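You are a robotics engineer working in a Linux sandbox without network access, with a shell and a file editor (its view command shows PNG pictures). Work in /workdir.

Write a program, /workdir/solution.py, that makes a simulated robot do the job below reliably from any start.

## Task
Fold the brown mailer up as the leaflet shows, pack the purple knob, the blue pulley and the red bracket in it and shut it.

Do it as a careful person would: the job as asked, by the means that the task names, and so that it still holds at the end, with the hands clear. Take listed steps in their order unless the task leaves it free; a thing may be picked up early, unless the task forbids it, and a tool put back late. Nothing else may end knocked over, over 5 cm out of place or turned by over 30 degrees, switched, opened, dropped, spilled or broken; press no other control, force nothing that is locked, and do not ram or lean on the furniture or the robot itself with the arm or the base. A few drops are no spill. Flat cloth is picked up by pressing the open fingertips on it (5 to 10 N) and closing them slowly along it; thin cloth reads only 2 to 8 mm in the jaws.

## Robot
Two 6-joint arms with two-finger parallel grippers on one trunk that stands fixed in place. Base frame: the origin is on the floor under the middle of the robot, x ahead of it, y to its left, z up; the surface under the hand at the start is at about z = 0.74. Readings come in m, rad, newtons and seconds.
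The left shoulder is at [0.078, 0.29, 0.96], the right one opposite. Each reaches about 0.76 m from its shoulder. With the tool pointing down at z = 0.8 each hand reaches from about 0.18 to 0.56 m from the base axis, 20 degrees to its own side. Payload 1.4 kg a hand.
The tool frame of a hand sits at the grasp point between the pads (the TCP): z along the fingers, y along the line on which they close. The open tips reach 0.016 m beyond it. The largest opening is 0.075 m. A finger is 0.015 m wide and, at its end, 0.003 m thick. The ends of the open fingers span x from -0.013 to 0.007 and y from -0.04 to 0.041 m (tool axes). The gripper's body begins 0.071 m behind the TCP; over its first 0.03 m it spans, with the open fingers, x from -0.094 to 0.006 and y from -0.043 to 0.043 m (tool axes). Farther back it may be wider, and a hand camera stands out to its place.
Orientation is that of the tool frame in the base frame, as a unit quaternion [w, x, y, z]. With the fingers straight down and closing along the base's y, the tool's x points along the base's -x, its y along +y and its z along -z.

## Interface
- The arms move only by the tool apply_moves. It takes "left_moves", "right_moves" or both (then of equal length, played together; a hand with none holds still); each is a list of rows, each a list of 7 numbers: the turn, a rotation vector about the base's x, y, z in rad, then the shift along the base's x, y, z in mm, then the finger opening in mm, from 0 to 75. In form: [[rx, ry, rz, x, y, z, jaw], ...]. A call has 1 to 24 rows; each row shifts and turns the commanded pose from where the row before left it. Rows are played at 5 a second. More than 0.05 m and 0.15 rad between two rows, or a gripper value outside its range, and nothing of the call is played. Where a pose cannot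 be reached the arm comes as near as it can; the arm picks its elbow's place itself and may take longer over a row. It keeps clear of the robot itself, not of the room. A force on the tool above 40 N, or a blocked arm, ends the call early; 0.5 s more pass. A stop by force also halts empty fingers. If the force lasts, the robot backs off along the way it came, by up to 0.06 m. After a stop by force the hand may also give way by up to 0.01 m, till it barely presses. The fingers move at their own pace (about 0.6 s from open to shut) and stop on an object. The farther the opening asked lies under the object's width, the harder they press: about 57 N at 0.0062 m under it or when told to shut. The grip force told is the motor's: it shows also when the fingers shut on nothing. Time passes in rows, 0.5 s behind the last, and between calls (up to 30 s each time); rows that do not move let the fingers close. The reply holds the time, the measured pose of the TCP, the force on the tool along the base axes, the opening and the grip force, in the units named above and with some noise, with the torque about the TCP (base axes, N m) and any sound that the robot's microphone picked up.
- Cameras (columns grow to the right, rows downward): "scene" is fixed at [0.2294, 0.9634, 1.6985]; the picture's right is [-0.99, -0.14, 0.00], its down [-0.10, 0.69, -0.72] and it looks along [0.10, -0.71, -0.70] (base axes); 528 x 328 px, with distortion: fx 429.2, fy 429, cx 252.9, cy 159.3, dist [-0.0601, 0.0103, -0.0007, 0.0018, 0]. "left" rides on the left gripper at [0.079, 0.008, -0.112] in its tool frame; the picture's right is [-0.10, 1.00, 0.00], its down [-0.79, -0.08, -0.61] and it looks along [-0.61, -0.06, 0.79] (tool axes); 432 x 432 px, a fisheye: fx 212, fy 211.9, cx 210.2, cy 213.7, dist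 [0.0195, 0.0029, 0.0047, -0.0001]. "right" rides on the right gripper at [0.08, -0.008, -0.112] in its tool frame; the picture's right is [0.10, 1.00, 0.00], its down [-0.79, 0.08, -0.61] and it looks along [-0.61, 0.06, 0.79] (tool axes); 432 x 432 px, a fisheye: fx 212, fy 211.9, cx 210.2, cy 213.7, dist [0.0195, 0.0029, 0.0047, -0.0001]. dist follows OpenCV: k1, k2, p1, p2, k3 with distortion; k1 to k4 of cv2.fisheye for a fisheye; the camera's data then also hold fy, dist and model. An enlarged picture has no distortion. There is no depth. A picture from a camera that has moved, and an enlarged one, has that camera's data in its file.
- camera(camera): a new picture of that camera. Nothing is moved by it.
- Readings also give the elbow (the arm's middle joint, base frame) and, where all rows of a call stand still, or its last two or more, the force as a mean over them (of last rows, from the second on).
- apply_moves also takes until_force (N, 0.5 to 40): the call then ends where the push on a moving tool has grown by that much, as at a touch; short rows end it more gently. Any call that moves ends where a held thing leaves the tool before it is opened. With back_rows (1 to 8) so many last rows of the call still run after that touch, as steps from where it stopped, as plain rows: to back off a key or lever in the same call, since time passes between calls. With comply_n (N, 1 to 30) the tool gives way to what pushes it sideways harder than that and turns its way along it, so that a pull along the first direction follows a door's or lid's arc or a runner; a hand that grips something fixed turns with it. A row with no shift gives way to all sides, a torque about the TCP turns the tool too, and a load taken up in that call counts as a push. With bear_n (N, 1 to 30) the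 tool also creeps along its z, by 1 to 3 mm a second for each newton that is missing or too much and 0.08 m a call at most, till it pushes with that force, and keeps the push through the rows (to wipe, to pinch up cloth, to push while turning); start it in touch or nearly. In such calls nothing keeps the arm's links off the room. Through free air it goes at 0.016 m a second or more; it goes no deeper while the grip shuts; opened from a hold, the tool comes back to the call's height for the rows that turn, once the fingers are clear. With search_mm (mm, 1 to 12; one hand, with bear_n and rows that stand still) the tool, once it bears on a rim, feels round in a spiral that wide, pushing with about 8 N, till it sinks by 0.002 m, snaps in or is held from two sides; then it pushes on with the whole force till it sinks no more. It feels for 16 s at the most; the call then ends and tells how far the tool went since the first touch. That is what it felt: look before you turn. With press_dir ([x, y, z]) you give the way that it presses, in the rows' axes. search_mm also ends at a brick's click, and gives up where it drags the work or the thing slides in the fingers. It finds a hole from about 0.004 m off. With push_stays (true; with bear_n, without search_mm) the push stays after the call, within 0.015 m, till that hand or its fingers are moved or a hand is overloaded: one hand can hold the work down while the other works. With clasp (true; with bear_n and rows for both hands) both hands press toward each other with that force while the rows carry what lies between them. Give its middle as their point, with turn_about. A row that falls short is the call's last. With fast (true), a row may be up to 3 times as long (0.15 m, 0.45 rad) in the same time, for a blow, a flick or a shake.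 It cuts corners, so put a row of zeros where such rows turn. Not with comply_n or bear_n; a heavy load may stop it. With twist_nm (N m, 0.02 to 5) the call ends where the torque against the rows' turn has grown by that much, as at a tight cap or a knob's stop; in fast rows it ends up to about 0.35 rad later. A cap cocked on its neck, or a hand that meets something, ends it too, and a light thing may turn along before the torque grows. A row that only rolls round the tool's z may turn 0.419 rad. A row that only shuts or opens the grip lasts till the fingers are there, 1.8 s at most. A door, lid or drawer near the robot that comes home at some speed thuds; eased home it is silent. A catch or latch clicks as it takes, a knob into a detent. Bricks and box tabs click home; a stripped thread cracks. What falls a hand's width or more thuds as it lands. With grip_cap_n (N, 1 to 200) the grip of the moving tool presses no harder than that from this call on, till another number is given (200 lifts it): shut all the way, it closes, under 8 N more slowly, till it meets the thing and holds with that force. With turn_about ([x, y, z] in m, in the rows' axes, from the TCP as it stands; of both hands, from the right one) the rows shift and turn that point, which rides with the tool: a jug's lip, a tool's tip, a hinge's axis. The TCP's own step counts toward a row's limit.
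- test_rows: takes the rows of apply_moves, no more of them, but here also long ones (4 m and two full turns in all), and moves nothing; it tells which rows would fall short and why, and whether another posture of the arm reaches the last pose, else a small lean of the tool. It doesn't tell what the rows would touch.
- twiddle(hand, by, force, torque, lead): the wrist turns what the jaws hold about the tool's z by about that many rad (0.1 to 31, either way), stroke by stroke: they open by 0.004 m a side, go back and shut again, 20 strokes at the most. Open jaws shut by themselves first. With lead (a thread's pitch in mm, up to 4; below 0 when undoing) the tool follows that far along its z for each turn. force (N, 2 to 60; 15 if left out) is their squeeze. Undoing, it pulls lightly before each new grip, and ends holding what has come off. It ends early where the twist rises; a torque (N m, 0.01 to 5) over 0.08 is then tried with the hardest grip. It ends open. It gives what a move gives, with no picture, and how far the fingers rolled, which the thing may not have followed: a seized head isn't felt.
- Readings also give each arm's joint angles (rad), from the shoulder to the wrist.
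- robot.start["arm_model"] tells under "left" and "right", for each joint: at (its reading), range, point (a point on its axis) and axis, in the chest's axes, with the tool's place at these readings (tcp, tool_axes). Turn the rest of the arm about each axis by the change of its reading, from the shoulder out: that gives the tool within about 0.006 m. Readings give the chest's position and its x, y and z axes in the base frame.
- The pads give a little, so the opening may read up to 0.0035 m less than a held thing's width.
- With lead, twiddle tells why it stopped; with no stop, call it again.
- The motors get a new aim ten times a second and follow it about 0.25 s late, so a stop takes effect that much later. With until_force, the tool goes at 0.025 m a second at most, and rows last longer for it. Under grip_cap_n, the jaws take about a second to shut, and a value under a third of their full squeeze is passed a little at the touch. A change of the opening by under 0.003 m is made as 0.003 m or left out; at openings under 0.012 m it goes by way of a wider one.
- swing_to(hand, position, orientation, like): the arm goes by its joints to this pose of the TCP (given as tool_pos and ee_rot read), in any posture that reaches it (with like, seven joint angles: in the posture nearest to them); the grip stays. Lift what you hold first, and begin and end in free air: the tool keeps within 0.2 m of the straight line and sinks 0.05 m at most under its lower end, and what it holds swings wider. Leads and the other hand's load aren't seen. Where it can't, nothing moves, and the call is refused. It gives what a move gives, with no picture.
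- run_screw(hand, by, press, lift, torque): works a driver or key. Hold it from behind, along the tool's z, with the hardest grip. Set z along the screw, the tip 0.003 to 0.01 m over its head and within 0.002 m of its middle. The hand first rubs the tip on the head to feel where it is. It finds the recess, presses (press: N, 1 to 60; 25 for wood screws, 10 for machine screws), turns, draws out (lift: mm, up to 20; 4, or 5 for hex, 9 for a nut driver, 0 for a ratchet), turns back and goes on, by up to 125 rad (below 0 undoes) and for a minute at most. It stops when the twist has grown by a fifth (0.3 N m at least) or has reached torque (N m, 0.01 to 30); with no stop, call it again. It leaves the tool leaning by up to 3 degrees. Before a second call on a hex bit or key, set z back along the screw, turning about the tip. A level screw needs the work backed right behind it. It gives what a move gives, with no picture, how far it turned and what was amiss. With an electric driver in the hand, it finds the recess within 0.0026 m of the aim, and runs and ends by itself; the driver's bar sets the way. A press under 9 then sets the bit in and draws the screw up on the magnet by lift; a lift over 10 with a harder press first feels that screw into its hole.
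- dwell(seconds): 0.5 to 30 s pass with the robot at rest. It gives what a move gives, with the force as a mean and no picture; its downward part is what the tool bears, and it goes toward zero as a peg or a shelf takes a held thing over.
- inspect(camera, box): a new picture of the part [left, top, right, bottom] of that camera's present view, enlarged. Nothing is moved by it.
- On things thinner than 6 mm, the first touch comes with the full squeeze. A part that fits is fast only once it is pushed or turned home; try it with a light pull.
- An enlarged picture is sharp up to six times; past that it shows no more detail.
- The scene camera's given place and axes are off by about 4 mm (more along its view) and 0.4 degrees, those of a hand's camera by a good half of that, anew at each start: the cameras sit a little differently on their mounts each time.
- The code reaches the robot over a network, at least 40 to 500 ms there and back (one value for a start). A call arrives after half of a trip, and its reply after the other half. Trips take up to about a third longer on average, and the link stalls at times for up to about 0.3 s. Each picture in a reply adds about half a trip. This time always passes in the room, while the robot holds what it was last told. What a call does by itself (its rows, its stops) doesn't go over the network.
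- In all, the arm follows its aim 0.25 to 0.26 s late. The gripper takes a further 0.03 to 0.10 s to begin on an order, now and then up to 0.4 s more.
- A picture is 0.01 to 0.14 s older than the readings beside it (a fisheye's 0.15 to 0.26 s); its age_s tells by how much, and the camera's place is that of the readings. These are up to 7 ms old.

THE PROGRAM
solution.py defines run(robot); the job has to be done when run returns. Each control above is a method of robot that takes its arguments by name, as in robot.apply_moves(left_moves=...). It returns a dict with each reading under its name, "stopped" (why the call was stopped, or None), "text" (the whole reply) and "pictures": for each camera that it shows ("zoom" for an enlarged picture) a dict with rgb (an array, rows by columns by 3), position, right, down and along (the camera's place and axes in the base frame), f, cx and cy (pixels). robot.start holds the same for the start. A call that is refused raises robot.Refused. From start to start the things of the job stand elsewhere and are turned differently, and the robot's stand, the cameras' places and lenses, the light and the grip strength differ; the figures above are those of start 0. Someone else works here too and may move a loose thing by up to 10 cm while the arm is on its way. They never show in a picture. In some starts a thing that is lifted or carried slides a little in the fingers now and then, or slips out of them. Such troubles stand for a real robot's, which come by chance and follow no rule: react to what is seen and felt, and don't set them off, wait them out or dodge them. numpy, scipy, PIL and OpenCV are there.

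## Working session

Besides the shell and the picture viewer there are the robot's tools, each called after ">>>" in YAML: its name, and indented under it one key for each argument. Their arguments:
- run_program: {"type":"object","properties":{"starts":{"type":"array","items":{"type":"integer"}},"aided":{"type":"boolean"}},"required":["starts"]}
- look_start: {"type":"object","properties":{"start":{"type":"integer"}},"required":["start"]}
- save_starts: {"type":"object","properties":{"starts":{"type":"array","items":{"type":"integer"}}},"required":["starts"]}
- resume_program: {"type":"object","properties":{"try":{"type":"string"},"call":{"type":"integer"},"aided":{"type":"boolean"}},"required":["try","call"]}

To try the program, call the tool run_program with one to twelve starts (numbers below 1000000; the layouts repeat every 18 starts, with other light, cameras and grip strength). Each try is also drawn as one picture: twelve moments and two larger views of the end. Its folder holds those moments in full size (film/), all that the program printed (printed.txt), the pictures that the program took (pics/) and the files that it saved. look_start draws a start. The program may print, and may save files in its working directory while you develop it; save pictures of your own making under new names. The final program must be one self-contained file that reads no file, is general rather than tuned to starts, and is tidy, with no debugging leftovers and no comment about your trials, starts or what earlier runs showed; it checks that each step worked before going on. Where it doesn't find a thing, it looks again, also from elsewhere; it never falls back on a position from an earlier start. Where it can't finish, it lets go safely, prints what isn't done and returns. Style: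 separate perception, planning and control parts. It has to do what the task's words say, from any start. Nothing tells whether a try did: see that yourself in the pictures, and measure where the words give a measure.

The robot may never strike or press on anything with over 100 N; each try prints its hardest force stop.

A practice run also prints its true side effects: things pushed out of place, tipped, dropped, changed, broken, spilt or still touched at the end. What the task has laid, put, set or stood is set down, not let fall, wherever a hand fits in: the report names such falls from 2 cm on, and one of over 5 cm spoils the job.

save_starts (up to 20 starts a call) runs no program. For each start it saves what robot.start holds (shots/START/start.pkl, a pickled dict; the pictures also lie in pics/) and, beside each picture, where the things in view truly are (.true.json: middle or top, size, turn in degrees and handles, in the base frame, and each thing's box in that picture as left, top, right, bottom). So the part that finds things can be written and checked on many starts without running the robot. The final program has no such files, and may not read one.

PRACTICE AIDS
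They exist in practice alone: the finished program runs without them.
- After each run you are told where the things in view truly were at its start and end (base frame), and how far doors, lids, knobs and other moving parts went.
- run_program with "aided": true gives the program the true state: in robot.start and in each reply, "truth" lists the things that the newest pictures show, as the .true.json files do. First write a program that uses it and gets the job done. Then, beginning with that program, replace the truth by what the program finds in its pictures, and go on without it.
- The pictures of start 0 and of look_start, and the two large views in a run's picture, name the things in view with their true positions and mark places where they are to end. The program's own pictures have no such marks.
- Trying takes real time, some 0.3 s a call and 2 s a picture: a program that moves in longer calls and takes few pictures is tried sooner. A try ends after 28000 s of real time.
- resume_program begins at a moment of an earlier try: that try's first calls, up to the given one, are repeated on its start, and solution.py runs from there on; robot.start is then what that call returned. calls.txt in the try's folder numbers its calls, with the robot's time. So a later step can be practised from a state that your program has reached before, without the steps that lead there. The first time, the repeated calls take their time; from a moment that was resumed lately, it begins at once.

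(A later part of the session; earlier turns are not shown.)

```bash
cd /workdir && cat src/4_control.py src/5_planning.py
```

```text
# ======================================================================================
# Control
# ======================================================================================

NO_PUSH = (0.0, 0.0, 0.0)
ROWS_PER_CALL = 24

# What a hand grips, the opening that it read and, for a part, the tool's height while it stands on the table.
Hold = namedtuple("Hold", "thing width height")


def down(force):
    return np.array([0.0, 0.0, -force])


@dataclass(frozen=True)
class Aim:
    """A true pose of the tool, its opening, the force that its tip exerts and the mm per row on the way there."""
    pose: np.ndarray
    jaw: float = 0.0
    push: np.ndarray = field(default_factory=lambda: np.zeros(3))
    step: float = 30.0

    def but(self, **changes):
        return replace(self, **changes)

    def eased(self):
        return replace(self, push=np.zeros(3))

    def backed_off(self, distance, step=25):
        return Aim(self.pose @ shift(z=-distance), self.jaw, step=step)

    def rows_to(self, goal):
        needs = (np.linalg.norm(goal.pose[:3, 3] - self.pose[:3, 3]) / goal.step,
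                 np.linalg.norm(turn_between(self.pose, goal.pose)) / 0.11,
                 np.linalg.norm(goal.push - self.push) / 6, abs(goal.jaw - self.jaw) / 25)
        return max(1, int(np.ceil(max(needs))))

    def towards(self, goal, share):
        return Aim(blend(self.pose, goal.pose, share), self.jaw + share * (goal.jaw - self.jaw),
                   self.push + share * (goal.push - self.push), goal.step)


def read_pose(reply, name):
    w, *axis = reply[name + "_ee_rot"]
    turn = unit(axis) * 2 * np.arctan2(np.linalg.norm(axis), w)
    return make_pose(rotation(turn), 1000 * np.array(reply[name + "_tool_pos"]))


class Hand:
    """One arm's readings and aims. Its joints are springs with friction, so the order lies beyond the aim."""

    STIFFNESS = np.array([80, 80, 80, 10, 10, 10.0])
    FRICTION_LAG = np.radians([0.35, 0.8, 0.8, 0.6, 0.45, 0.45])
    LONGEST_LEAD = 115.0  # beyond this the robot takes the arm to be blocked

    def __init__(self, name, start):
        self.name = name
        self.side = 1 if name == "left" else -1
        self.kinematics = Kinematics(start["arm_model"][name], 1000 * np.array(start["chest position"]))
        self.arm = Arm(self.kinematics, inverse(read_pose(start, name)) @ given_pose(start["pictures"][name]))
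        self.travel = np.zeros(6)
        self.hold = None
        self.astray = False
        self.read(start)
        self.rest_here(self.width)

    def own(self, panel):
        """The name of this hand's panel of a pair."""
        return panel if self.side > 0 else panel + "_r"

    def own_folds(self, **angles):
        return {self.own(crease): angle for crease, angle in angles.items()}

    def read(self, reply):
        self.read_pose = read_pose(reply, self.name)
        self.joints = self.kinematics.solve(self.read_pose, np.array(reply[self.name + "_joint angles"])[Kinematics.JOINTS])[0]
        self.width = 1000 * reply[self.name + "_grip_width"]

    def rest_here(self, jaw):
        self.commanded = self.order = self.read_pose
        self.aim_joints = self.joints
        self.aim = Aim(self.tool(), min(jaw, 75.0))

    def tool(self):
        return self.arm.tool(self.joints)

    def tip_error(self):
        return transform(self.tool(), [0, 0, TIP]) - transform(self.aim.pose, [0, 0, TIP])

    def learn(self, camera_pose):
        misses = self.arm.learn(self.joints, camera_pose)
        self.aim = self.aim.but(pose=self.arm.tool(self.aim_joints))
        return misses

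    def orders(self, path):
        """For each aim the pose to command, its joints and the way in which they last turned."""
        joints = settled = self.aim_joints
        travel, orders = self.travel, []
        for aim in path:
            joints, miss, _ = self.arm.solve(aim.pose, joints)
            if miss > (3 if aim.step < 30 else 30):
                raise Setback(f"the {self.name} arm cannot reach its aim")
            turning = np.abs(joints - settled) > np.radians(0.12)
            travel = np.where(turning, np.sign(joints - settled), 0.8 * travel)
            settled = np.where(turning, joints, settled)
            jacobian = self.kinematics.tip_jacobian(joints)
            spring = aim.push @ jacobian / 1000 / self.STIFFNESS
            lead = self.FRICTION_LAG * travel + spring * min(1, self.LONGEST_LEAD / max(np.linalg.norm(jacobian @ spring), 1))
            orders.append((self.kinematics.forward(np.clip(joints + lead, *self.kinematics.limits.T)), joints, travel))
        return orders

    def rows(self, poses, jaws):
        """The rows that lead through these commanded poses, and the pose at which they end."""
        rows, now = [], self.commanded
        for pose, jaw in zip(poses, jaws):
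            turn, step = turn_between(now, pose), pose[:3, 3] - now[:3, 3]
            share = min(1, 0.148 / max(np.linalg.norm(turn), 1e-9), 49.5 / max(np.linalg.norm(step), 1e-9))
            now = make_pose(rotation(share * turn) @ now[:3, :3], now[:3, 3] + share * step)
            rows.append([float(number) for number in (*(share * turn), *(share * step), np.clip(jaw, 0, 75))])
        return rows, now


class Driver:
    """Plays aims on the robot and takes its pictures."""

    def __init__(self, robot):
        self.robot = robot
        self.hands = (Hand("left", robot.start), Hand("right", robot.start))
        self.clicks = 0

    def move(self, aims, wait=0):
        """Leads each hand through its list of aims; lists of equal length keep in step. Then waits some rows."""
        paths = self._paths(aims, wait)
        orders = {hand: hand.orders(path) for hand, path in paths.items()}
        length, done, restarts = len(next(iter(paths.values()))), 0, 0
        while done < length:
            end = min(done + ROWS_PER_CALL, length)
            reply = self._play({hand: [(order[0], aim.jaw) for order, aim in zip(orders[hand][done:end], path[done:end])]
                                for hand, path in paths.items()}, end - done)
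            stop = reply["stopped"]
            row = re.search(r"row (\d+)", stop or "")
            reached = done + int(row.group(1)) if row else end
            for hand, path in paths.items():
                hand.aim, (hand.order, hand.aim_joints, hand.travel) = path[reached - 1], orders[hand][reached - 1]
            if stop:
                self._after_stop(stop, restarts)
                restarts += 1
            done = reached - 1 if stop else end
            self._check_holds()

    def dwell(self, seconds):
        self._read(self.robot.dwell(seconds=seconds))
        self._check_holds()

    def restate(self, hand):
        """After a stop the robot's command is known only roughly; a swing to it, in free air, sets it exactly."""
        turn = rotation_vector(hand.commanded)
        angle = np.linalg.norm(turn)
        self._read(self.robot.swing_to(hand=hand.name, position=(hand.commanded[:3, 3] / 1000).tolist(),
                                       orientation=np.r_[np.cos(angle / 2), np.sin(angle / 2) * unit(turn)].tolist(),
                                       like=np.insert(hand.joints, 2, 0).tolist()))
        hand.astray = False

    def picture(self, hand):
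        """A picture from a hand's camera, at the camera's true pose."""
        return Picture(self.robot.camera(camera=hand.name)["pictures"][hand.name], hand.arm.camera(hand.joints))

    def scene_picture(self):
        return Picture(self.robot.camera(camera="scene")["pictures"]["scene"])

    @staticmethod
    def _paths(aims, wait):
        counts = {hand: [start.rows_to(goal) for start, goal in zip([hand.aim] + goals, goals)]
                  for hand, goals in aims.items()}
        if len({len(goals) for goals in aims.values()}) == 1:
            counts = dict.fromkeys(aims, np.max(list(counts.values()), 0))
        paths = {hand: [start.towards(goal, (row + 1) / count)
                        for start, goal, count in zip([hand.aim] + goals, goals, counts[hand]) for row in range(count)]
                 for hand, goals in aims.items()}
        length = max(map(len, paths.values())) + wait
        return {hand: path + path[-1:] * (length - len(path)) for hand, path in paths.items()}

    def _play(self, orders, length):
        moves, ends = {}, {}
        for hand in self.hands:
            if hand in orders or not np.allclose(hand.order, hand.commanded, atol=1e-3):
                poses, jaws = zip(*orders.get(hand, [(hand.order, hand.aim.jaw)] * length))
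                moves[hand.name + "_moves"], ends[hand] = hand.rows(poses, jaws)
        if "fall short" in self.robot.test_rows(**moves)["text"]:
            raise Setback("an arm would meet the robot or the other arm")
        reply = self.robot.apply_moves(**moves)
        for hand, pose in ends.items():
            hand.commanded = pose
        self._read(reply)
        return reply

    def _read(self, reply):
        for hand in self.hands:
            hand.read(reply)
        self.clicks += str(reply.get("heard", "")).count("click")

    def _after_stop(self, stop, restarts):
        """Card that springs away from closing jaws stops a call too; only then does the move go on."""
        for hand in self.hands:
            hand.commanded, hand.astray = hand.read_pose, True
        if "left the tool" not in stop or restarts >= 4:
            for hand in self.hands:
                hand.rest_here(hand.aim.jaw)
            raise Setback(stop)

    def _check_holds(self):
        for hand in self.hands:
            if hand.hold and hand.width < hand.hold.width / 2:
                hand.hold = None
                raise Setback(f"the {hand.name} hand lost its hold")


# ======================================================================================
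# Planning
# ======================================================================================

PAD_MIDDLE = np.array([-1.5, 0, TIP])


def attitude(yaw, lean_u=0, lean_v=0):
    """The tool pointing down with the blade's back at this yaw, its body then leaned toward u and v."""
    return rotation(np.radians([-lean_v, lean_u, 0])) @ rot_z(yaw) @ TOOL_DOWN


def square_attitude(yaw, lean_u=0, lean_v=0):
    """Like attitude, but at a yaw of 90 the pads stay parallel to the creases that run along v."""
    return rot_y(lean_u) @ rot_x(-lean_v) @ rot_z(yaw) @ TOOL_DOWN


def tip_pose(point, turn, jaw=0, finger=0):
    """The tool with one fingertip (0: the middle of both) over a point, its lowest corner at the point's height."""
    tip = PAD_MIDDLE + [0, finger * jaw / 2, 0]
    sides = (tip[1], tip[1] + 2.5 * finger) if finger else (-jaw / 2 - 2.5, jaw / 2 + 2.5)
    place = point - turn @ tip
    place[2] = point[2] - min((turn @ [x, y, TIP])[2] for x in (-7, 4) for y in sides)
    return make_pose(turn, place)


def behind(panel, folds, spot, turn, jaw=0, finger=0, gap=0):
    """The tool whose finger touches a panel's outer face, with the fingertip over a spot of the panel."""
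    frame = panel_pose(panel, folds)
    tool = make_pose(turn, transform(frame, [*spot, 0]) - turn @ (PAD_MIDDLE + [0, finger * jaw / 2, 0]))
    points = transform(inverse(frame) @ tool, finger_points(jaw, finger))
    depth = points[in_polygon(points, PANELS[panel].outline), 2].max()
    return shift(*(-(depth + gap) * frame[:3, 2])) @ tool


def tilt(angle):
    """The box frame with its front raised about the back crease."""
    return turn_about((BACK_U, 0, CARD / 2), (0, 1, 0), angle)


def viewing(camera, target):
    """The tool whose camera stands at one point and sees another, clear of its own fingers."""
    line = np.subtract(target, camera)
    lean = np.degrees(np.arctan2(np.hypot(line[0], line[1]), -line[2])) - 8
    turn = rot_z(np.degrees(np.arctan2(line[1], line[0]))) @ attitude(0, -lean)
    return make_pose(turn, camera - turn @ [79, 0, -112])


class Reach:
    """Makes aims for one hand from poses in a frame, as the left hand sees it."""

    def __init__(self, hand, frame):
        self.mirror = np.eye(4) if hand.side > 0 else MIRROR
        self.frame = frame @ self.mirror

    def vector(self, vector):
        return self.frame[:3, :3] @ np.asarray(vector, float)

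    def local(self, pose):
        return inverse(self.frame) @ pose @ self.mirror

    def pose(self, tool, jaw=0, push=NO_PUSH, step=14):
        return Aim(self.frame @ tool @ self.mirror, jaw, self.vector(push), step)

    def tip(self, point, turn, jaw=0, finger=0, push=NO_PUSH, step=30):
        return self.pose(tip_pose(point, turn, jaw, finger), jaw, push, step)

    def beside(self, aim, offset, step=30):
        return Aim(shift(*self.vector(offset)) @ aim.pose, aim.jaw, step=step)


class WingGrip:
    """The poses of a hand that pinches the lid's wing and so steers the lid and the back wall.

    The pads turn on the card as the wall comes up: 'twist' is the tool's turn about them.
    """

    PAD = np.array([-3, 0, 5.0])

    def __init__(self, hand):
        self.hand = hand
        self.along, self.aside = 182.0, 0.0

    def tool(self, back, wing, twist, lid=0):
        turn = rot_x(-90) @ rot_y(twist) @ TOOL_DOWN
        grip = make_pose(turn, [self.along, 120, CARD / 2] - turn @ self.PAD)
        return shift(y=self.aside) @ panel_pose("wing", {"back": back, "lid": lid, "wing": wing}) @ grip

    def aim(self, frame, back, wing, twist, lid=0, push=NO_PUSH, jaw=0, step=14):
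        return Reach(self.hand, frame).pose(self.tool(back, wing, twist, lid), jaw, push, step)

    def pry(self, frame, v, z, push=NO_PUSH, step=30):
        """The outer finger's pad at the flat wing's edge."""
        return Reach(self.hand, frame).tip((197, v, z), attitude(0, -18, 8), 46, 1, push, step)

    def fork(self, frame, v, z, push=NO_PUSH, step=8):
        """The open jaws round the wing's raised edge; the place is that of the lower fingertip."""
        turn = self.tool(0, 35, self.first_twist(frame))[:3, :3]
        return Reach(self.hand, frame).pose(make_pose(turn, [185, v, z] - turn @ (PAD_MIDDLE + [0, 25, 0])), 50, push, step)

    def pinch(self, frame):
        return self.aim(frame, 0, 35, self.first_twist(frame))

    def raising(self, room, frames, back, wing=None, lid=0):
        """The aims for this angle of the back wall in each frame, with one twist that the arm can keep in all."""
        wing = np.interp(back, [20, 45, 60, 75, 98], [35, 30, 25, 18, 10]) if wing is None else wing
        wanted = np.interp(back, [20, 45, 55, 75, 98], [-14, -5, 10, 18, 22])
        best, best_merit = None, -np.inf
        for twist in sorted(range(-35, 51, 5), key=lambda option: abs(option - wanted)):
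            if 10 - 0.4 * abs(twist - wanted) > best_merit:
                aims = [self.aim(frame, back, wing, twist, lid) for frame in frames]
                merit = min(room.margin(self.hand, aims), 10) - 0.4 * abs(twist - wanted)
                if merit > best_merit:
                    best, best_merit = aims, merit
        return best

    def first_twist(self, frame):
        """The wrist cannot point the fingers back at the robot."""
        return -14 + np.clip(self.hand.side * heading(frame) + 5, -20, 0)

    def refit(self, frame, back, wing):
        """Takes over where the pads truly sit, given the folds that the hand was sent to make."""
        true = transform(Reach(self.hand, frame).local(self.hand.tool()), self.PAD)
        planned = transform(self.tool(back, wing, 0), self.PAD)
        radii = [np.hypot(point[0] - BACK_U, point[2] - CARD / 2) for point in (true, planned)]
        self.along += np.clip(radii[0] - radii[1], -6, 6)
        self.aside += np.clip(true[1] - planned[1], -12, 12)


class FrontGrip:
    """The poses of a hand that pinches the front wall."""

    SPOT = 70

    def __init__(self, hand, v=SPOT):
        self.hand = hand
        turn = rot_y(-90) @ square_attitude(-90, 0, 22)
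        self.grip = make_pose(turn, [-92, v, CARD / 2] - turn @ PAD_MIDDLE)

    def aim(self, frame, front, push=NO_PUSH, jaw=0, step=14):
        return Reach(self.hand, frame).pose(panel_pose("front", {"front": front}) @ self.grip, jaw, push, step)

    def refit(self, frame):
        """Takes over where the pads truly sit; returns the wall's angle, which is that of the pads."""
        tool = Reach(self.hand, frame).local(self.hand.tool())
        front = np.degrees(np.arctan2(tool[0, 1], tool[2, 1]))
        self.grip = inverse(panel_pose("front", {"front": front})) @ tool
        return front


def curl_pose(outer, top, inner, lean_v, jaw=0, gap=None):
    """The tool whose inner finger leads the inner wall round, and its opening.

    With a gap, the jaws open until the other finger stands that far off the outer wall.
    """
    folds = {"outer": outer, "top": top, "inner": inner}
    turn = attitude(0, np.interp(outer + top, [60, 135], [-12, -24]), lean_v)
    for _ in range(1 if gap is None else 4):
        tool = behind("inner", folds, (-22, INNER_V + 42), turn, jaw, -1)
        if gap is not None:
            points = transform(tool, finger_points(jaw, 1))
            low = points[points[:, 2] < max(60, points[:, 2].min() + 1)]
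            jaw = float(np.clip(jaw + (99.7 + gap - low[:, 1].min()) / cosd(lean_v), 0, 74))
    return tool, jaw


def cage_pose(back, lid, tuck, lean_u, depth, jaw=None):
    """The tool with one fingertip on the tuck flap, so far from its crease, and the other finger on the lid."""
    folds = {"back": back, "lid": lid, "tuck": tuck}
    turn = square_attitude(-90, lean_u, 26)
    across = turn[:, 1] * np.sign(turn[0, 1])
    fingertip = transform(panel_pose("tuck", folds), [TUCK_U + depth, -10, 0])
    if jaw is None:
        frame = panel_pose("lid", folds)
        to_corner = transform(frame, [240, -10, 0]) - fingertip
        jaw = float(np.clip(max(to_corner @ frame[:3, 2] / (across @ frame[:3, 2]), to_corner @ across), 8, 74))
    return make_pose(turn, fingertip + across * jaw / 2 - turn @ PAD_MIDDLE), jaw


def pressing(hand, frame, u, v, turn):
    """The aims above a spot of the mailer, on it and pressing it; the attitude is in base axes."""
    reach = Reach(hand, shift(*transform(Reach(hand, frame).frame, (u, v, 0))))
    return [reach.tip((0, 0, 30), turn), reach.tip((0, 0, CARD), turn, step=10), reach.tip((0, 0, CARD), turn, push=down(19))]


def pressing_lid(hand, frame):
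    return pressing(hand, frame, 165, 10, attitude(0, -18, 22))


def pressing_floor(hand, frame):
    """The way of holding the floor down that fits between the trunk and the rising lid."""
    return pressing(hand, frame, max(-30, 255 - frame[0, 3]), HV, attitude(HY, HU, HL))


@dataclass(frozen=True)
class Grasp:
    """How a hand stands on a part: its yaw in base axes and its lean toward its camera."""
    hand: Hand
    yaw: float
    lean: float

    def aim(self, place, height, jaw=0, push=NO_PUSH, step=30):
        turn = rot_z(self.yaw) @ attitude(0, -self.lean)
        return Aim(tip_pose(np.r_[place[:2], TABLE + height], turn), jaw, np.array(push), step)

    def way_from(self, start, place, height, jaw=0, step=30):
        """The aims that lead over a place, turning the way round that the wrist can go."""
        halfway = replace(self, yaw=(heading(start.pose) + self.yaw) / 2)
        return [halfway.aim((transform(start.pose, PAD_MIDDLE) + np.r_[place[:2], 0]) / 2, height, jaw, step=step),
                self.aim(place, height, jaw, step=step)]


class Room:
    """What the arms keep clear of: the trunk, all that is not bare mat, loose parts and the open box."""

    TRUNK_FRONT, TRUNK_TOP = 160, 850
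    BOX_BLOCKS = (((0, 0, 0), (66, 102, 62)), ((72, 0, 0), (24, 138, 235)))
    PACKING_LEAN, OPENING, HOVER = 28, 64, 105

    def __init__(self, mat, parts=(), box=None):
        self.mat, self.parts, self.box = mat, list(parts), box

    def clearance(self, points):
        height, on_mat = points[:, 2] - TABLE, self.mat.depth(points)
        gaps = [np.maximum(on_mat, height - np.clip(70 - 0.8 * on_mat, 70, 150)),
                np.linalg.norm(np.maximum(points[:, ::2] - [self.TRUNK_FRONT, self.TRUNK_TOP], 0), axis=1) - 30]
        gaps += [np.maximum(np.linalg.norm(points[:, :2] - part[:2, 3], axis=1) - PART_RADIUS, height - PART_HEIGHT)
                 for part in self.parts]
        if self.box is not None:
            local = transform(inverse(self.box), points)
            gaps += [(np.abs(local - middle) - half).max(1) for middle, half in self.BOX_BLOCKS]
        return np.min(gaps, 0)

    def margin(self, hand, aims):
        """The least room in mm that the arm has at these aims; a degree to a joint's limit counts as 3 mm."""
        joints, margins = np.radians([20, 20, 90, 40, 90, 0]), []
        low, high = hand.kinematics.limits.T
        for aim in aims:
            joints, miss, lean = hand.arm.solve(aim.pose, joints)
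            spare = np.degrees(np.minimum(joints - low, high - joints) - Arm.LIMIT_MARGIN).min()
            axes = hand.kinematics.chain(joints)[1]
            margins += [3 * (spare - lean) - 20 * miss, self.clearance(transform(aim.pose, hand_points(aim.jaw))).min(),
                        self.clearance(np.linspace(axes[2], axes[3], 6)).min() - 35]
        return min(margins)

    def best_grasp(self, hand, place, yaws, leans=(28, 14, 38, 0)):
        """The grasp nearest to the one that packing needs that has room enough, and its margin."""
        def awkwardness(grasp):
            return 0.3 * abs(grasp.lean - self.PACKING_LEAN) + 0.04 * abs(grasp.yaw)

        best, best_margin, best_merit = None, 0, -np.inf
        for grasp in sorted((Grasp(hand, yaw, lean) for yaw in yaws for lean in leans), key=awkwardness):
            if 16 - awkwardness(grasp) <= best_merit:
                break
            aims = [grasp.aim(place, height, self.OPENING) for height in (2, self.HOVER)]
            if self.box is not None:
                aims += [aims[1].towards(beside_box(hand, self.box), share) for share in (0.3, 0.6)]
            margin = self.margin(hand, aims)
            if min(margin, 16) - awkwardness(grasp) > best_merit:
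                best, best_margin, best_merit = grasp, margin, min(margin, 16) - awkwardness(grasp)
        return best, best_margin

    def carrying_height(self, start, end):
        way = np.c_[np.linspace(start[:2], end[:2], 12), np.full(12, TABLE + 40)]
        return 40 if self.mat.depth(way).min() > 35 else 100


def beside_box(hand, frame, jaw=0):
    return Reach(hand, frame).tip((-25, 245, Room.HOVER), attitude(0, -Room.PACKING_LEAN), jaw)


ANY_YAW = range(-100, 101, 20)


def grip_yaws(part, pose):
    if part.grip_yaws is None:
        return ANY_YAW
    return [(heading(pose) + yaw + 180) % 360 - 180 for yaw in part.grip_yaws]


class Layout:
    """Which hand leads, where the mailer lies for each side and for packing, and where the parts can wait."""

    FOLDING_X, PACKING_X = 395, 372
    FLAPS = prism([(u, side * v) for u, v in ((-120, 152), (-58, 222), (58, 222), (120, 152)) for side in (1, -1)], 0, 0)
    HAND_ROOM = prism(itertools.product((-130, 120), (0, 275)), 0, 0)

    def __init__(self, hands, mat, start):
        self.hands, self.mat, self.start, self.blank = hands, mat, start, TableMap()
        for polygon in OUTLINE.polygons(Box(start)):
            self.blank.mark_hull(polygon)
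        self.leader, self.follower = max(itertools.permutations(hands), key=lambda pair: self.lead_margin(*pair, start))
        self.first, self.second = (self.folding_place(hand) for hand in (self.leader, self.follower))
        self.packing = on_table(self.PACKING_X, np.clip((self.first + self.second)[1, 3] / 2, -50, 50))
        self.busy = TableMap()
        for before, after in ((start, self.first), (self.first, self.second), (self.second, self.packing)):
            for share in np.linspace(0.1, 1, 10):
                self.busy.mark_hull(transform(blend(before, after, share), self.FLAPS))
        for hand, place in ((self.leader, self.first), (self.follower, self.second)):
            self.busy.mark_hull(transform(Reach(hand, place).frame, self.HAND_ROOM))
        points = np.vstack([transform(aim.pose, hand_points(aim.jaw)) for aim in self.wing_aims(self.leader, start)])
        self.busy.mark_hull(points[points[:, 2] < TABLE + PART_HEIGHT + 10])

    @staticmethod
    def wing_aims(hand, start):
        grip = WingGrip(hand)
        return [grip.pry(start, 146, 0), grip.fork(start, 150, 30), grip.fork(start, 143, 2), grip.pinch(start),
                grip.aim(start, 75, 18, 20)]

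    def lead_margin(self, hand, helper, start):
        room = Room(self.mat)
        return min(room.margin(hand, self.wing_aims(hand, start)),
                   room.margin(helper, pressing_lid(helper, start)[:1] + pressing_floor(helper, start)[:2]) + 10)

    def folding_place(self, hand):
        """Near the robot's middle, with bare mat under both flaps and under the hand that folds one."""
        needed = np.array([(u, hand.side * v) for u in range(-90, 91, 15) for v in range(-240, 351, 10)])

        def cost(y):
            return np.mean(self.mat.depth(needed + (self.FOLDING_X, y)) < 5) + (y / 1000) ** 2

        return on_table(self.FOLDING_X, min(range(-120, 121, 5), key=cost))

    def hand_for(self, pose):
        return self.hands[int(pose[1, 3] < self.packing[1, 3])]

    def in_the_way(self, part, pose):
        later = Room(self.mat, box=self.packing)
        return (self.busy.depth(pose[:3, 3]) > -PART_RADIUS
                or later.best_grasp(self.hand_for(pose), pose[:3, 3], grip_yaws(part, pose))[1] < 0)

    def waiting_place(self, grasp, origin, others):
        """A free place near by, out of the way, where the part can be taken again; and how to set it down there."""
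        hand, spots = grasp.hand, TableMap.CELLS[::2, ::2].reshape(-1, 2)
        reach = np.linalg.norm(spots - hand.kinematics.points[0, :2], axis=1)
        spots = spots[(reach < 590) & (spots[:, 0] > 210) & (hand.side * (spots[:, 1] - self.packing[1, 3]) > 170)]
        free = np.min([self.mat.depth(spots), -self.busy.depth(spots), -self.blank.depth(spots)]
                      + [np.linalg.norm(spots - other[:2, 3], axis=1) - 45 for other in others], 0) - PART_RADIUS
        merits = np.minimum(free, 15) - np.linalg.norm(spots - origin[:2], axis=1) / 40
        later, options = Room(self.mat, others, self.packing), []
        for index in np.argsort(-merits)[:40]:
            setting, margin = later.best_grasp(hand, spots[index], ANY_YAW, (grasp.lean,))
            options.append((min(margin, free[index]), spots[index], setting))
            if options[-1][0] > 10:
                break
        return max(options, key=lambda option: option[0])[1:]
```

```bash
cd /workdir && cat src/6_bench.py src/9_job.py dev/har.py
```

```text
# ======================================================================================
# The bench: looking and moving with a belief of where things are
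# ======================================================================================

LOOKOUT = viewing((-110, 260, 260), (20, 0, 80))
ONE_CARD = (1.3, 4.0)
DOUBLE_WALL = (6.5, 10.5)


class Bench:
    """The robot at its work, and what it believes of the mailer and the parts."""

    def __init__(self, robot):
        self.driver = Driver(robot)
        self.hands = self.driver.hands
        self.box = Box(on_table(325, 50))
        self.parts = {}
        self.mat = TableMap()
        self.unsure = set()

    def other(self, hand):
        return self.hands[hand.side > 0]

    def reach(self, hand):
        return Reach(hand, self.box.pose)

    def move(self, aims, wait=0, pose=None, **folds):
        """Moves the hands; the mailer is expected to take this pose and these folds."""
        self.unsure.update(folds)
        self.driver.move(aims, wait)
        self.expect(pose, **folds)

    def expect(self, pose=None, **folds):
        self.box = Box(self.box.pose if pose is None else pose, {**self.box.folds, **folds})
        self.unsure.update(folds)

    def confirm_hold(self, hand, thing, widths):
        if not widths[0] < hand.width < widths[1]:
            raise Setback(f"the {hand.name} hand missed the {thing}: it closed to {hand.width:.1f} mm")
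        hand.hold = Hold(thing, hand.width, hand.tool()[2, 3] if thing in self.parts else None)

    def release(self, hand, jaw=30, distance=60):
        hand.hold = None
        opened = hand.aim.eased().but(jaw=jaw)
        self.move({hand: [hand.aim.eased(), opened, opened, opened.backed_off(distance)]})

    def withdraw(self):
        """Lowers what the hands hold to the table, lets go and draws both hands back."""
        def drop(hand):
            if hand.hold is None:
                return 0
            if hand.hold.height:
                return hand.aim.pose[2, 3] - hand.hold.height
            return min(transform(self.box.pose, (u, 0, 0))[2] for u in (-BACK_U, BACK_U)) - TABLE

        lowered = {hand: Aim(shift(z=-max(0, drop(hand))) @ hand.aim.pose, hand.aim.jaw, step=10) for hand in self.hands}
        opened = {hand: aim.but(jaw=np.clip(hand.width + 12, 30, 75)) for hand, aim in lowered.items()}
        holders = [hand for hand in self.hands if hand.hold]
        for hand in holders:
            hand.hold = None
        for group in ([hand for hand in self.hands if hand not in holders], holders):
            if group:
                self.move({hand: [lowered[hand], opened[hand], opened[hand], opened[hand].backed_off(70)] for hand in group})

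    def look(self, hands, spread=ON_TABLE):
        """Takes pictures from where these hands are and fits the mailer to them."""
        pictures = [self.driver.picture(hand) for hand in hands]
        guess = self.box.placed(laid_flat(self.box.pose)) if spread == ON_TABLE else self.box
        fold_spreads = {crease: 12 if crease in self.unsure else 5 for crease in guess.folds}
        sighting = refit_box(pictures, guess, spread, fold_spreads)
        if not convincing(sighting):
            raise Setback("the mailer is not to be made out")
        self.box, self.unsure = sighting.box, set()
        if spread == ON_TABLE:
            self.box = self.box.placed(laid_flat(self.box.pose))
        return pictures

    def look_out(self, hands, spread=ON_TABLE):
        """Looks at the mailer from above its sides."""
        self.move({hand: [Reach(hand, laid_flat(self.box.pose)).pose(LOOKOUT, hand.aim.jaw, step=40)] for hand in hands}, wait=1)
        for hand in hands:
            if hand.astray:
                self.driver.restate(hand)
        return self.look(hands, spread)


class Survey:
    """Finds the flat mailer and the parts, and calibrates both arms on the mailer's outline."""

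    # The TCP's place over the mailer and the tool's attitude.
    VIEWS = (((20, 120, 120), (-10, 0, 25)), ((10, 135, 110), (-90, -10, 0)), ((30, 135, 130), (-60, -8, 44)),
             ((20, 110, 130), (-30, 8, 0)), ((50, 130, 135), (0, -25, 6)), ((20, 170, 160), (80, 0, 45)))
    FIRST_REACHES = (28, 24, 20, 16, 11, 7, 5, 3, 3)

    def __init__(self, bench):
        self.bench = bench
        self.pictures = []

    def calibrate(self):
        bench, driver = self.bench, self.bench.driver
        self.find_blank()
        x, y = bench.box.pose[:2, 3]
        centre = on_table(max(330, x + 30), np.clip(y, -60, 100))
        for hand in bench.hands:
            hand.arm.sightings.clear()
        self.pictures, misses = [], {}
        bench.move({hand: [Reach(hand, centre).pose(make_pose(TOOL_DOWN, (0, 170, 210)), 75, step=40)] for hand in bench.hands})
        for place, angles in self.VIEWS:
            bench.move({hand: [Reach(hand, centre).pose(make_pose(attitude(*angles), place), 75, step=40)] for hand in bench.hands},
                       wait=2)
            for hand in bench.hands:
                picture = driver.picture(hand)
                seen = self.sight_blank(picture, (60, 60, 16))
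                if seen:
                    picture.pose = bench.box.pose @ inverse(seen.pose) @ picture.pose
                    misses[hand] = hand.learn(picture.pose)
                    self.pictures.append(picture)
        for hand in bench.hands:
            if len(misses.get(hand, [])) > 4 and misses[hand].max() > 6:
                misses[hand] = hand.arm.forget_worst()
            if len(misses.get(hand, [])) < 4 or misses[hand].max() > 6:
                raise Setback("the pictures of the flat mailer disagree")
        for picture in self.pictures:
            bench.mat.mark_bare_mat(picture)
        for polygon in OUTLINE.polygons(bench.box):
            bench.mat.mark_hull(polygon, grow=1)

    def sight_blank(self, picture, spans):
        """The flat mailer where a hand's picture shows it, or None."""
        for searched in (False, True):
            guess = search_box([picture], self.bench.box, spans, (30, 30, 16)) if searched else self.bench.box
            sighting = fit_box([picture], guess, UNCALIBRATED, reaches=self.FIRST_REACHES)
            if sighting.hits >= 75 and sighting.agreement >= 0.72:
                return sighting.box
        return None

    def find_blank(self):
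        """The scene camera places the mailer best, where a hand's camera bears it out."""
        bench, spans = self.bench, (150, 300, 48)
        bench.box = Box(on_table(325, 50))
        scene = bench.driver.scene_picture()
        from_scene = fit_box([scene], search_box([scene], bench.box, spans, (30, 30, 16)), reaches=(12, 8, 5, 3, 3))
        from_hand = next(filter(None, (self.sight_blank(bench.driver.picture(hand), spans) for hand in bench.hands)), None)
        if convincing(from_scene) and (not from_hand or np.linalg.norm((from_hand.pose - from_scene.box.pose)[:3, 3]) < 70):
            bench.box = Box(laid_flat(from_scene.box.pose))
        elif from_hand:
            bench.box = Box(laid_flat(from_hand.pose))
        else:
            raise Setback("the flat mailer is not in sight")

    def find_parts(self):
        for part in PARTS:
            pose, overlap = find_part(self.pictures, part)
            self.bench.parts[part.name] = pose if overlap > 0.55 else self.search_part(part)
            self.bench.mat.mark_hull(transform(self.bench.parts[part.name], part.hull), grow=2)

    def search_part(self, part):
        """Looks over the table from one place after another."""
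        bench = self.bench
        for x, y, yaw in ((330, 230, 0), (330, 330, 40), (300, 200, -50), (260, 330, 70)):
            bench.move({hand: [Reach(hand, on_table(0, 0)).pose(make_pose(attitude(yaw), (x, y, 250)), 75, step=40)]
                        for hand in bench.hands})
            pose, overlap = find_part([bench.driver.picture(hand) for hand in bench.hands], part)
            if overlap > 0.55:
                return pose
        raise Setback(f"the {part.name} is not in sight")


# ======================================================================================
# The job
# ======================================================================================


class Job:
    """Does the steps in their order and tries a step again after a setback."""

    ATTEMPTS = 3

    def __init__(self, robot):
        self.bench = Bench(robot)
        self.layout = self.long_walls = None
        self.done = 0

    def steps(self):
        return [("finding the mailer and the parts", self.survey), ("making room", self.make_room),
                ("folding the back wall", self.back_wall), ("folding the front wall", self.front_wall),
                ("folding the first side", self.first_side), ("folding the second side", self.second_side),
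                ("packing the parts", self.pack), ("bending the lid's flaps", self.flaps), ("shutting the lid", self.shut)]

    def survey(self):
        survey = Survey(self.bench)
        survey.calibrate()
        survey.find_parts()

    def make_room(self):
        bench = self.bench
        self.layout = Layout(bench.hands, bench.mat, bench.box.pose)
        self.long_walls = LongWalls(bench, self.layout.leader, self.layout.first)
        bench.move({hand: [Reach(hand, self.layout.packing).tip((-30, 230, 150), attitude(0, -20), step=40)] for hand in bench.hands})
        Porter(bench, self.layout).clear_the_way()

    def back_wall(self):
        if self.bench.box["back"] < 25 and not near(self.bench.box.pose, self.layout.start, 25, 10):
            self.make_room()
        self.long_walls.bring_to_place()
        self.long_walls.crease_back()

    def front_wall(self):
        self.long_walls.fold_front()

    def first_side(self):
        SideWall(self.bench, self.layout.leader).fold_first()

    def second_side(self):
        SideWall(self.bench, self.layout.follower).fold_second(self.layout.second)

    def pack(self):
        bench, porter = self.bench, Porter(self.bench, self.layout)
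        if self.layout.leader.hold:
            slide_by_wall(bench, self.layout.leader, self.layout.packing)
            bench.release(self.layout.leader)
        bench.look_out(bench.hands)
        for part in PARTS:
            if not porter.is_inside(part):
                porter.pack(part)

    def flaps(self):
        Lid(self.bench, self.layout.leader).bend_flaps()

    def shut(self):
        Lid(self.bench, self.layout.leader).shut()

    def recover(self):
        """Sets down what is held, takes both hands out of the way and looks at the mailer anew."""
        try:
            self.bench.withdraw()
            if self.done:
                self.bench.look_out(self.bench.hands)
        except (Setback, self.bench.driver.robot.Refused) as trouble:
            print(f"While recovering: {trouble}")

    def attempt(self, name, step):
        for _ in range(self.ATTEMPTS):
            try:
                step()
                return True
            except (Setback, self.bench.driver.robot.Refused) as trouble:
                print(f"While {name}: {trouble}")
                self.recover()
        return False

    def run(self):
        steps = self.steps()
        while self.done < len(steps) and self.attempt(*steps[self.done]):
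            self.done += 1
        if self.done < len(steps):
            print("Not done:", "; ".join(name for name, _ in steps[self.done:]))


def run(robot):
    Job(robot).run()
"""dev harness: runs prog.py's Job with a trace and checkpoints"""
import sys,os,pickle,time,traceback,numpy as np
sys.path[:0]=['/workdir','/workdir/dev']
import prog as P
TRACE=[]; S=dict(calls=0,t=0,chunk=0,truth=None,reply=None)
class Spy:
    def __init__(s,robot): s._r=robot; s.start=robot.start; s.Refused=robot.Refused
    def __getattr__(s,name):
        f=getattr(s._r,name)
        def call(**kw):
            S['calls']+=1; r=f(**kw)
            if 't' in r: S['t']=r['t']; S['reply']=r
            if 'truth' in r: S['truth']=r['truth']
            if name=='camera': TRACE.append(dict(kind='raw',call=S['calls'],camera=kw['camera'],data=r['pictures'][kw['camera']],truth=r.get('truth')))
            if name!='camera' and (r.get('stopped') or r.get('heard') or 'fall short' in r['text']):
                note(name,'stop',r.get('stopped'),'heard',r.get('heard'),r['text'][:400] if name=='test_rows' else '')
            return r
        return call
def where():
    f=sys._getframe(2)
    while f.f_code.co_name in('move','bend','release','look_out','look','_look','_move'): f=f.f_back
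    return f'{f.f_code.co_name}:{f.f_lineno}'
def note(*a): TRACE.append(dict(kind='note',call=S['calls'],t=S['t'],text=' '.join(map(str,a))))
def snap(kind,tag,b,**kw):
    r=S['reply'] or {}
    TRACE.append(dict(kind=kind,tag=tag,call=S['calls'],t=S['t'],cpu=time.process_time(),box=(b.box.pose,dict(b.box.folds)),parts=dict(b.parts),truth=S['truth'],
        hands={h.name:dict(tool=h.tool(),aim=h.aim.pose,jaw=h.aim.jaw,push=h.aim.push,width=h.width,hold=h.hold and h.hold.thing,joints=h.joints,camera=h.arm.camera(h.joints),force=r.get(h.name+'_wrist_force')) for h in b.hands},**kw))
_move0,_look0=P.Bench.move,P.Bench.look
def _move(b,aims,*a,**k):
    tag=where()
    try: _move0(b,aims,*a,**k)
    finally: snap('move',tag,b,moved=[h.name for h in aims])
def _look(b,hands,*a,**k):
    tag=where(); guess=(b.box.pose,dict(b.box.folds))
    try: return _look0(b,hands,*a,**k)
    finally: snap('look',tag,b,guess=guess,eyes=[h.name for h in hands],fit=S.pop('fit',None))
_refit0=P.refit_box
def _refit(*a,**k):
    s=_refit0(*a,**k); S['fit']=(s.hits,s.agreement,a[2],a[3]); return s
P.Bench.move,P.Bench.look,P.refit_box=_move,_look,_refit
def flush():
    if TRACE: os.makedirs('tr',exist_ok=True); pickle.dump(TRACE,open(f"tr/{S['calls']:04d}.pkl",'wb')); TRACE.clear()
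def checkpoint(job,name):
    d=job.bench.driver; r=d.robot; d.robot=None; os.makedirs('ck',exist_ok=True)
    pickle.dump((job,S['calls']),open(f"ck/{S['calls']:04d}_{name}.pkl",'wb')); d.robot=r; flush()
def go(robot,ck=None,until=None,fix=None,attempts=None):
    spy=Spy(robot)
    if ck:
        import glob
        job,S['calls']=pickle.load(open(glob.glob(f'/workdir/runs/{ck}*')[0],'rb')); job.bench.driver.robot=spy
        if fix: fix(job)
    else: job=P.Job(spy)
    if attempts: P.Job.ATTEMPTS=attempts
    attempt0,recover0=P.Job.attempt,P.Job.recover
    class Halt(Exception): pass
    def attempt(self,name,step):
        ok=attempt0(self,name,step); note('STEP',name,ok); snap('step',name,self.bench)
        if ok:
            self.done+=1; checkpoint(self,step.__name__); self.done-=1
        if step.__name__==until: raise Halt
        return ok
    def recover(self):
        note('SETBACK',repr(sys.exc_info()[1])); flush(); return recover0(self)
    P.Job.attempt,P.Job.recover=attempt,recover
    try: job.run()
    except Halt: pass
    except Exception: note('CRASH',traceback.format_exc()); print(traceback.format_exc()[-500:])
    finally: flush(); print('t',S['t'],'calls',S['calls'],'cpu',round(time.process_time()))
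```

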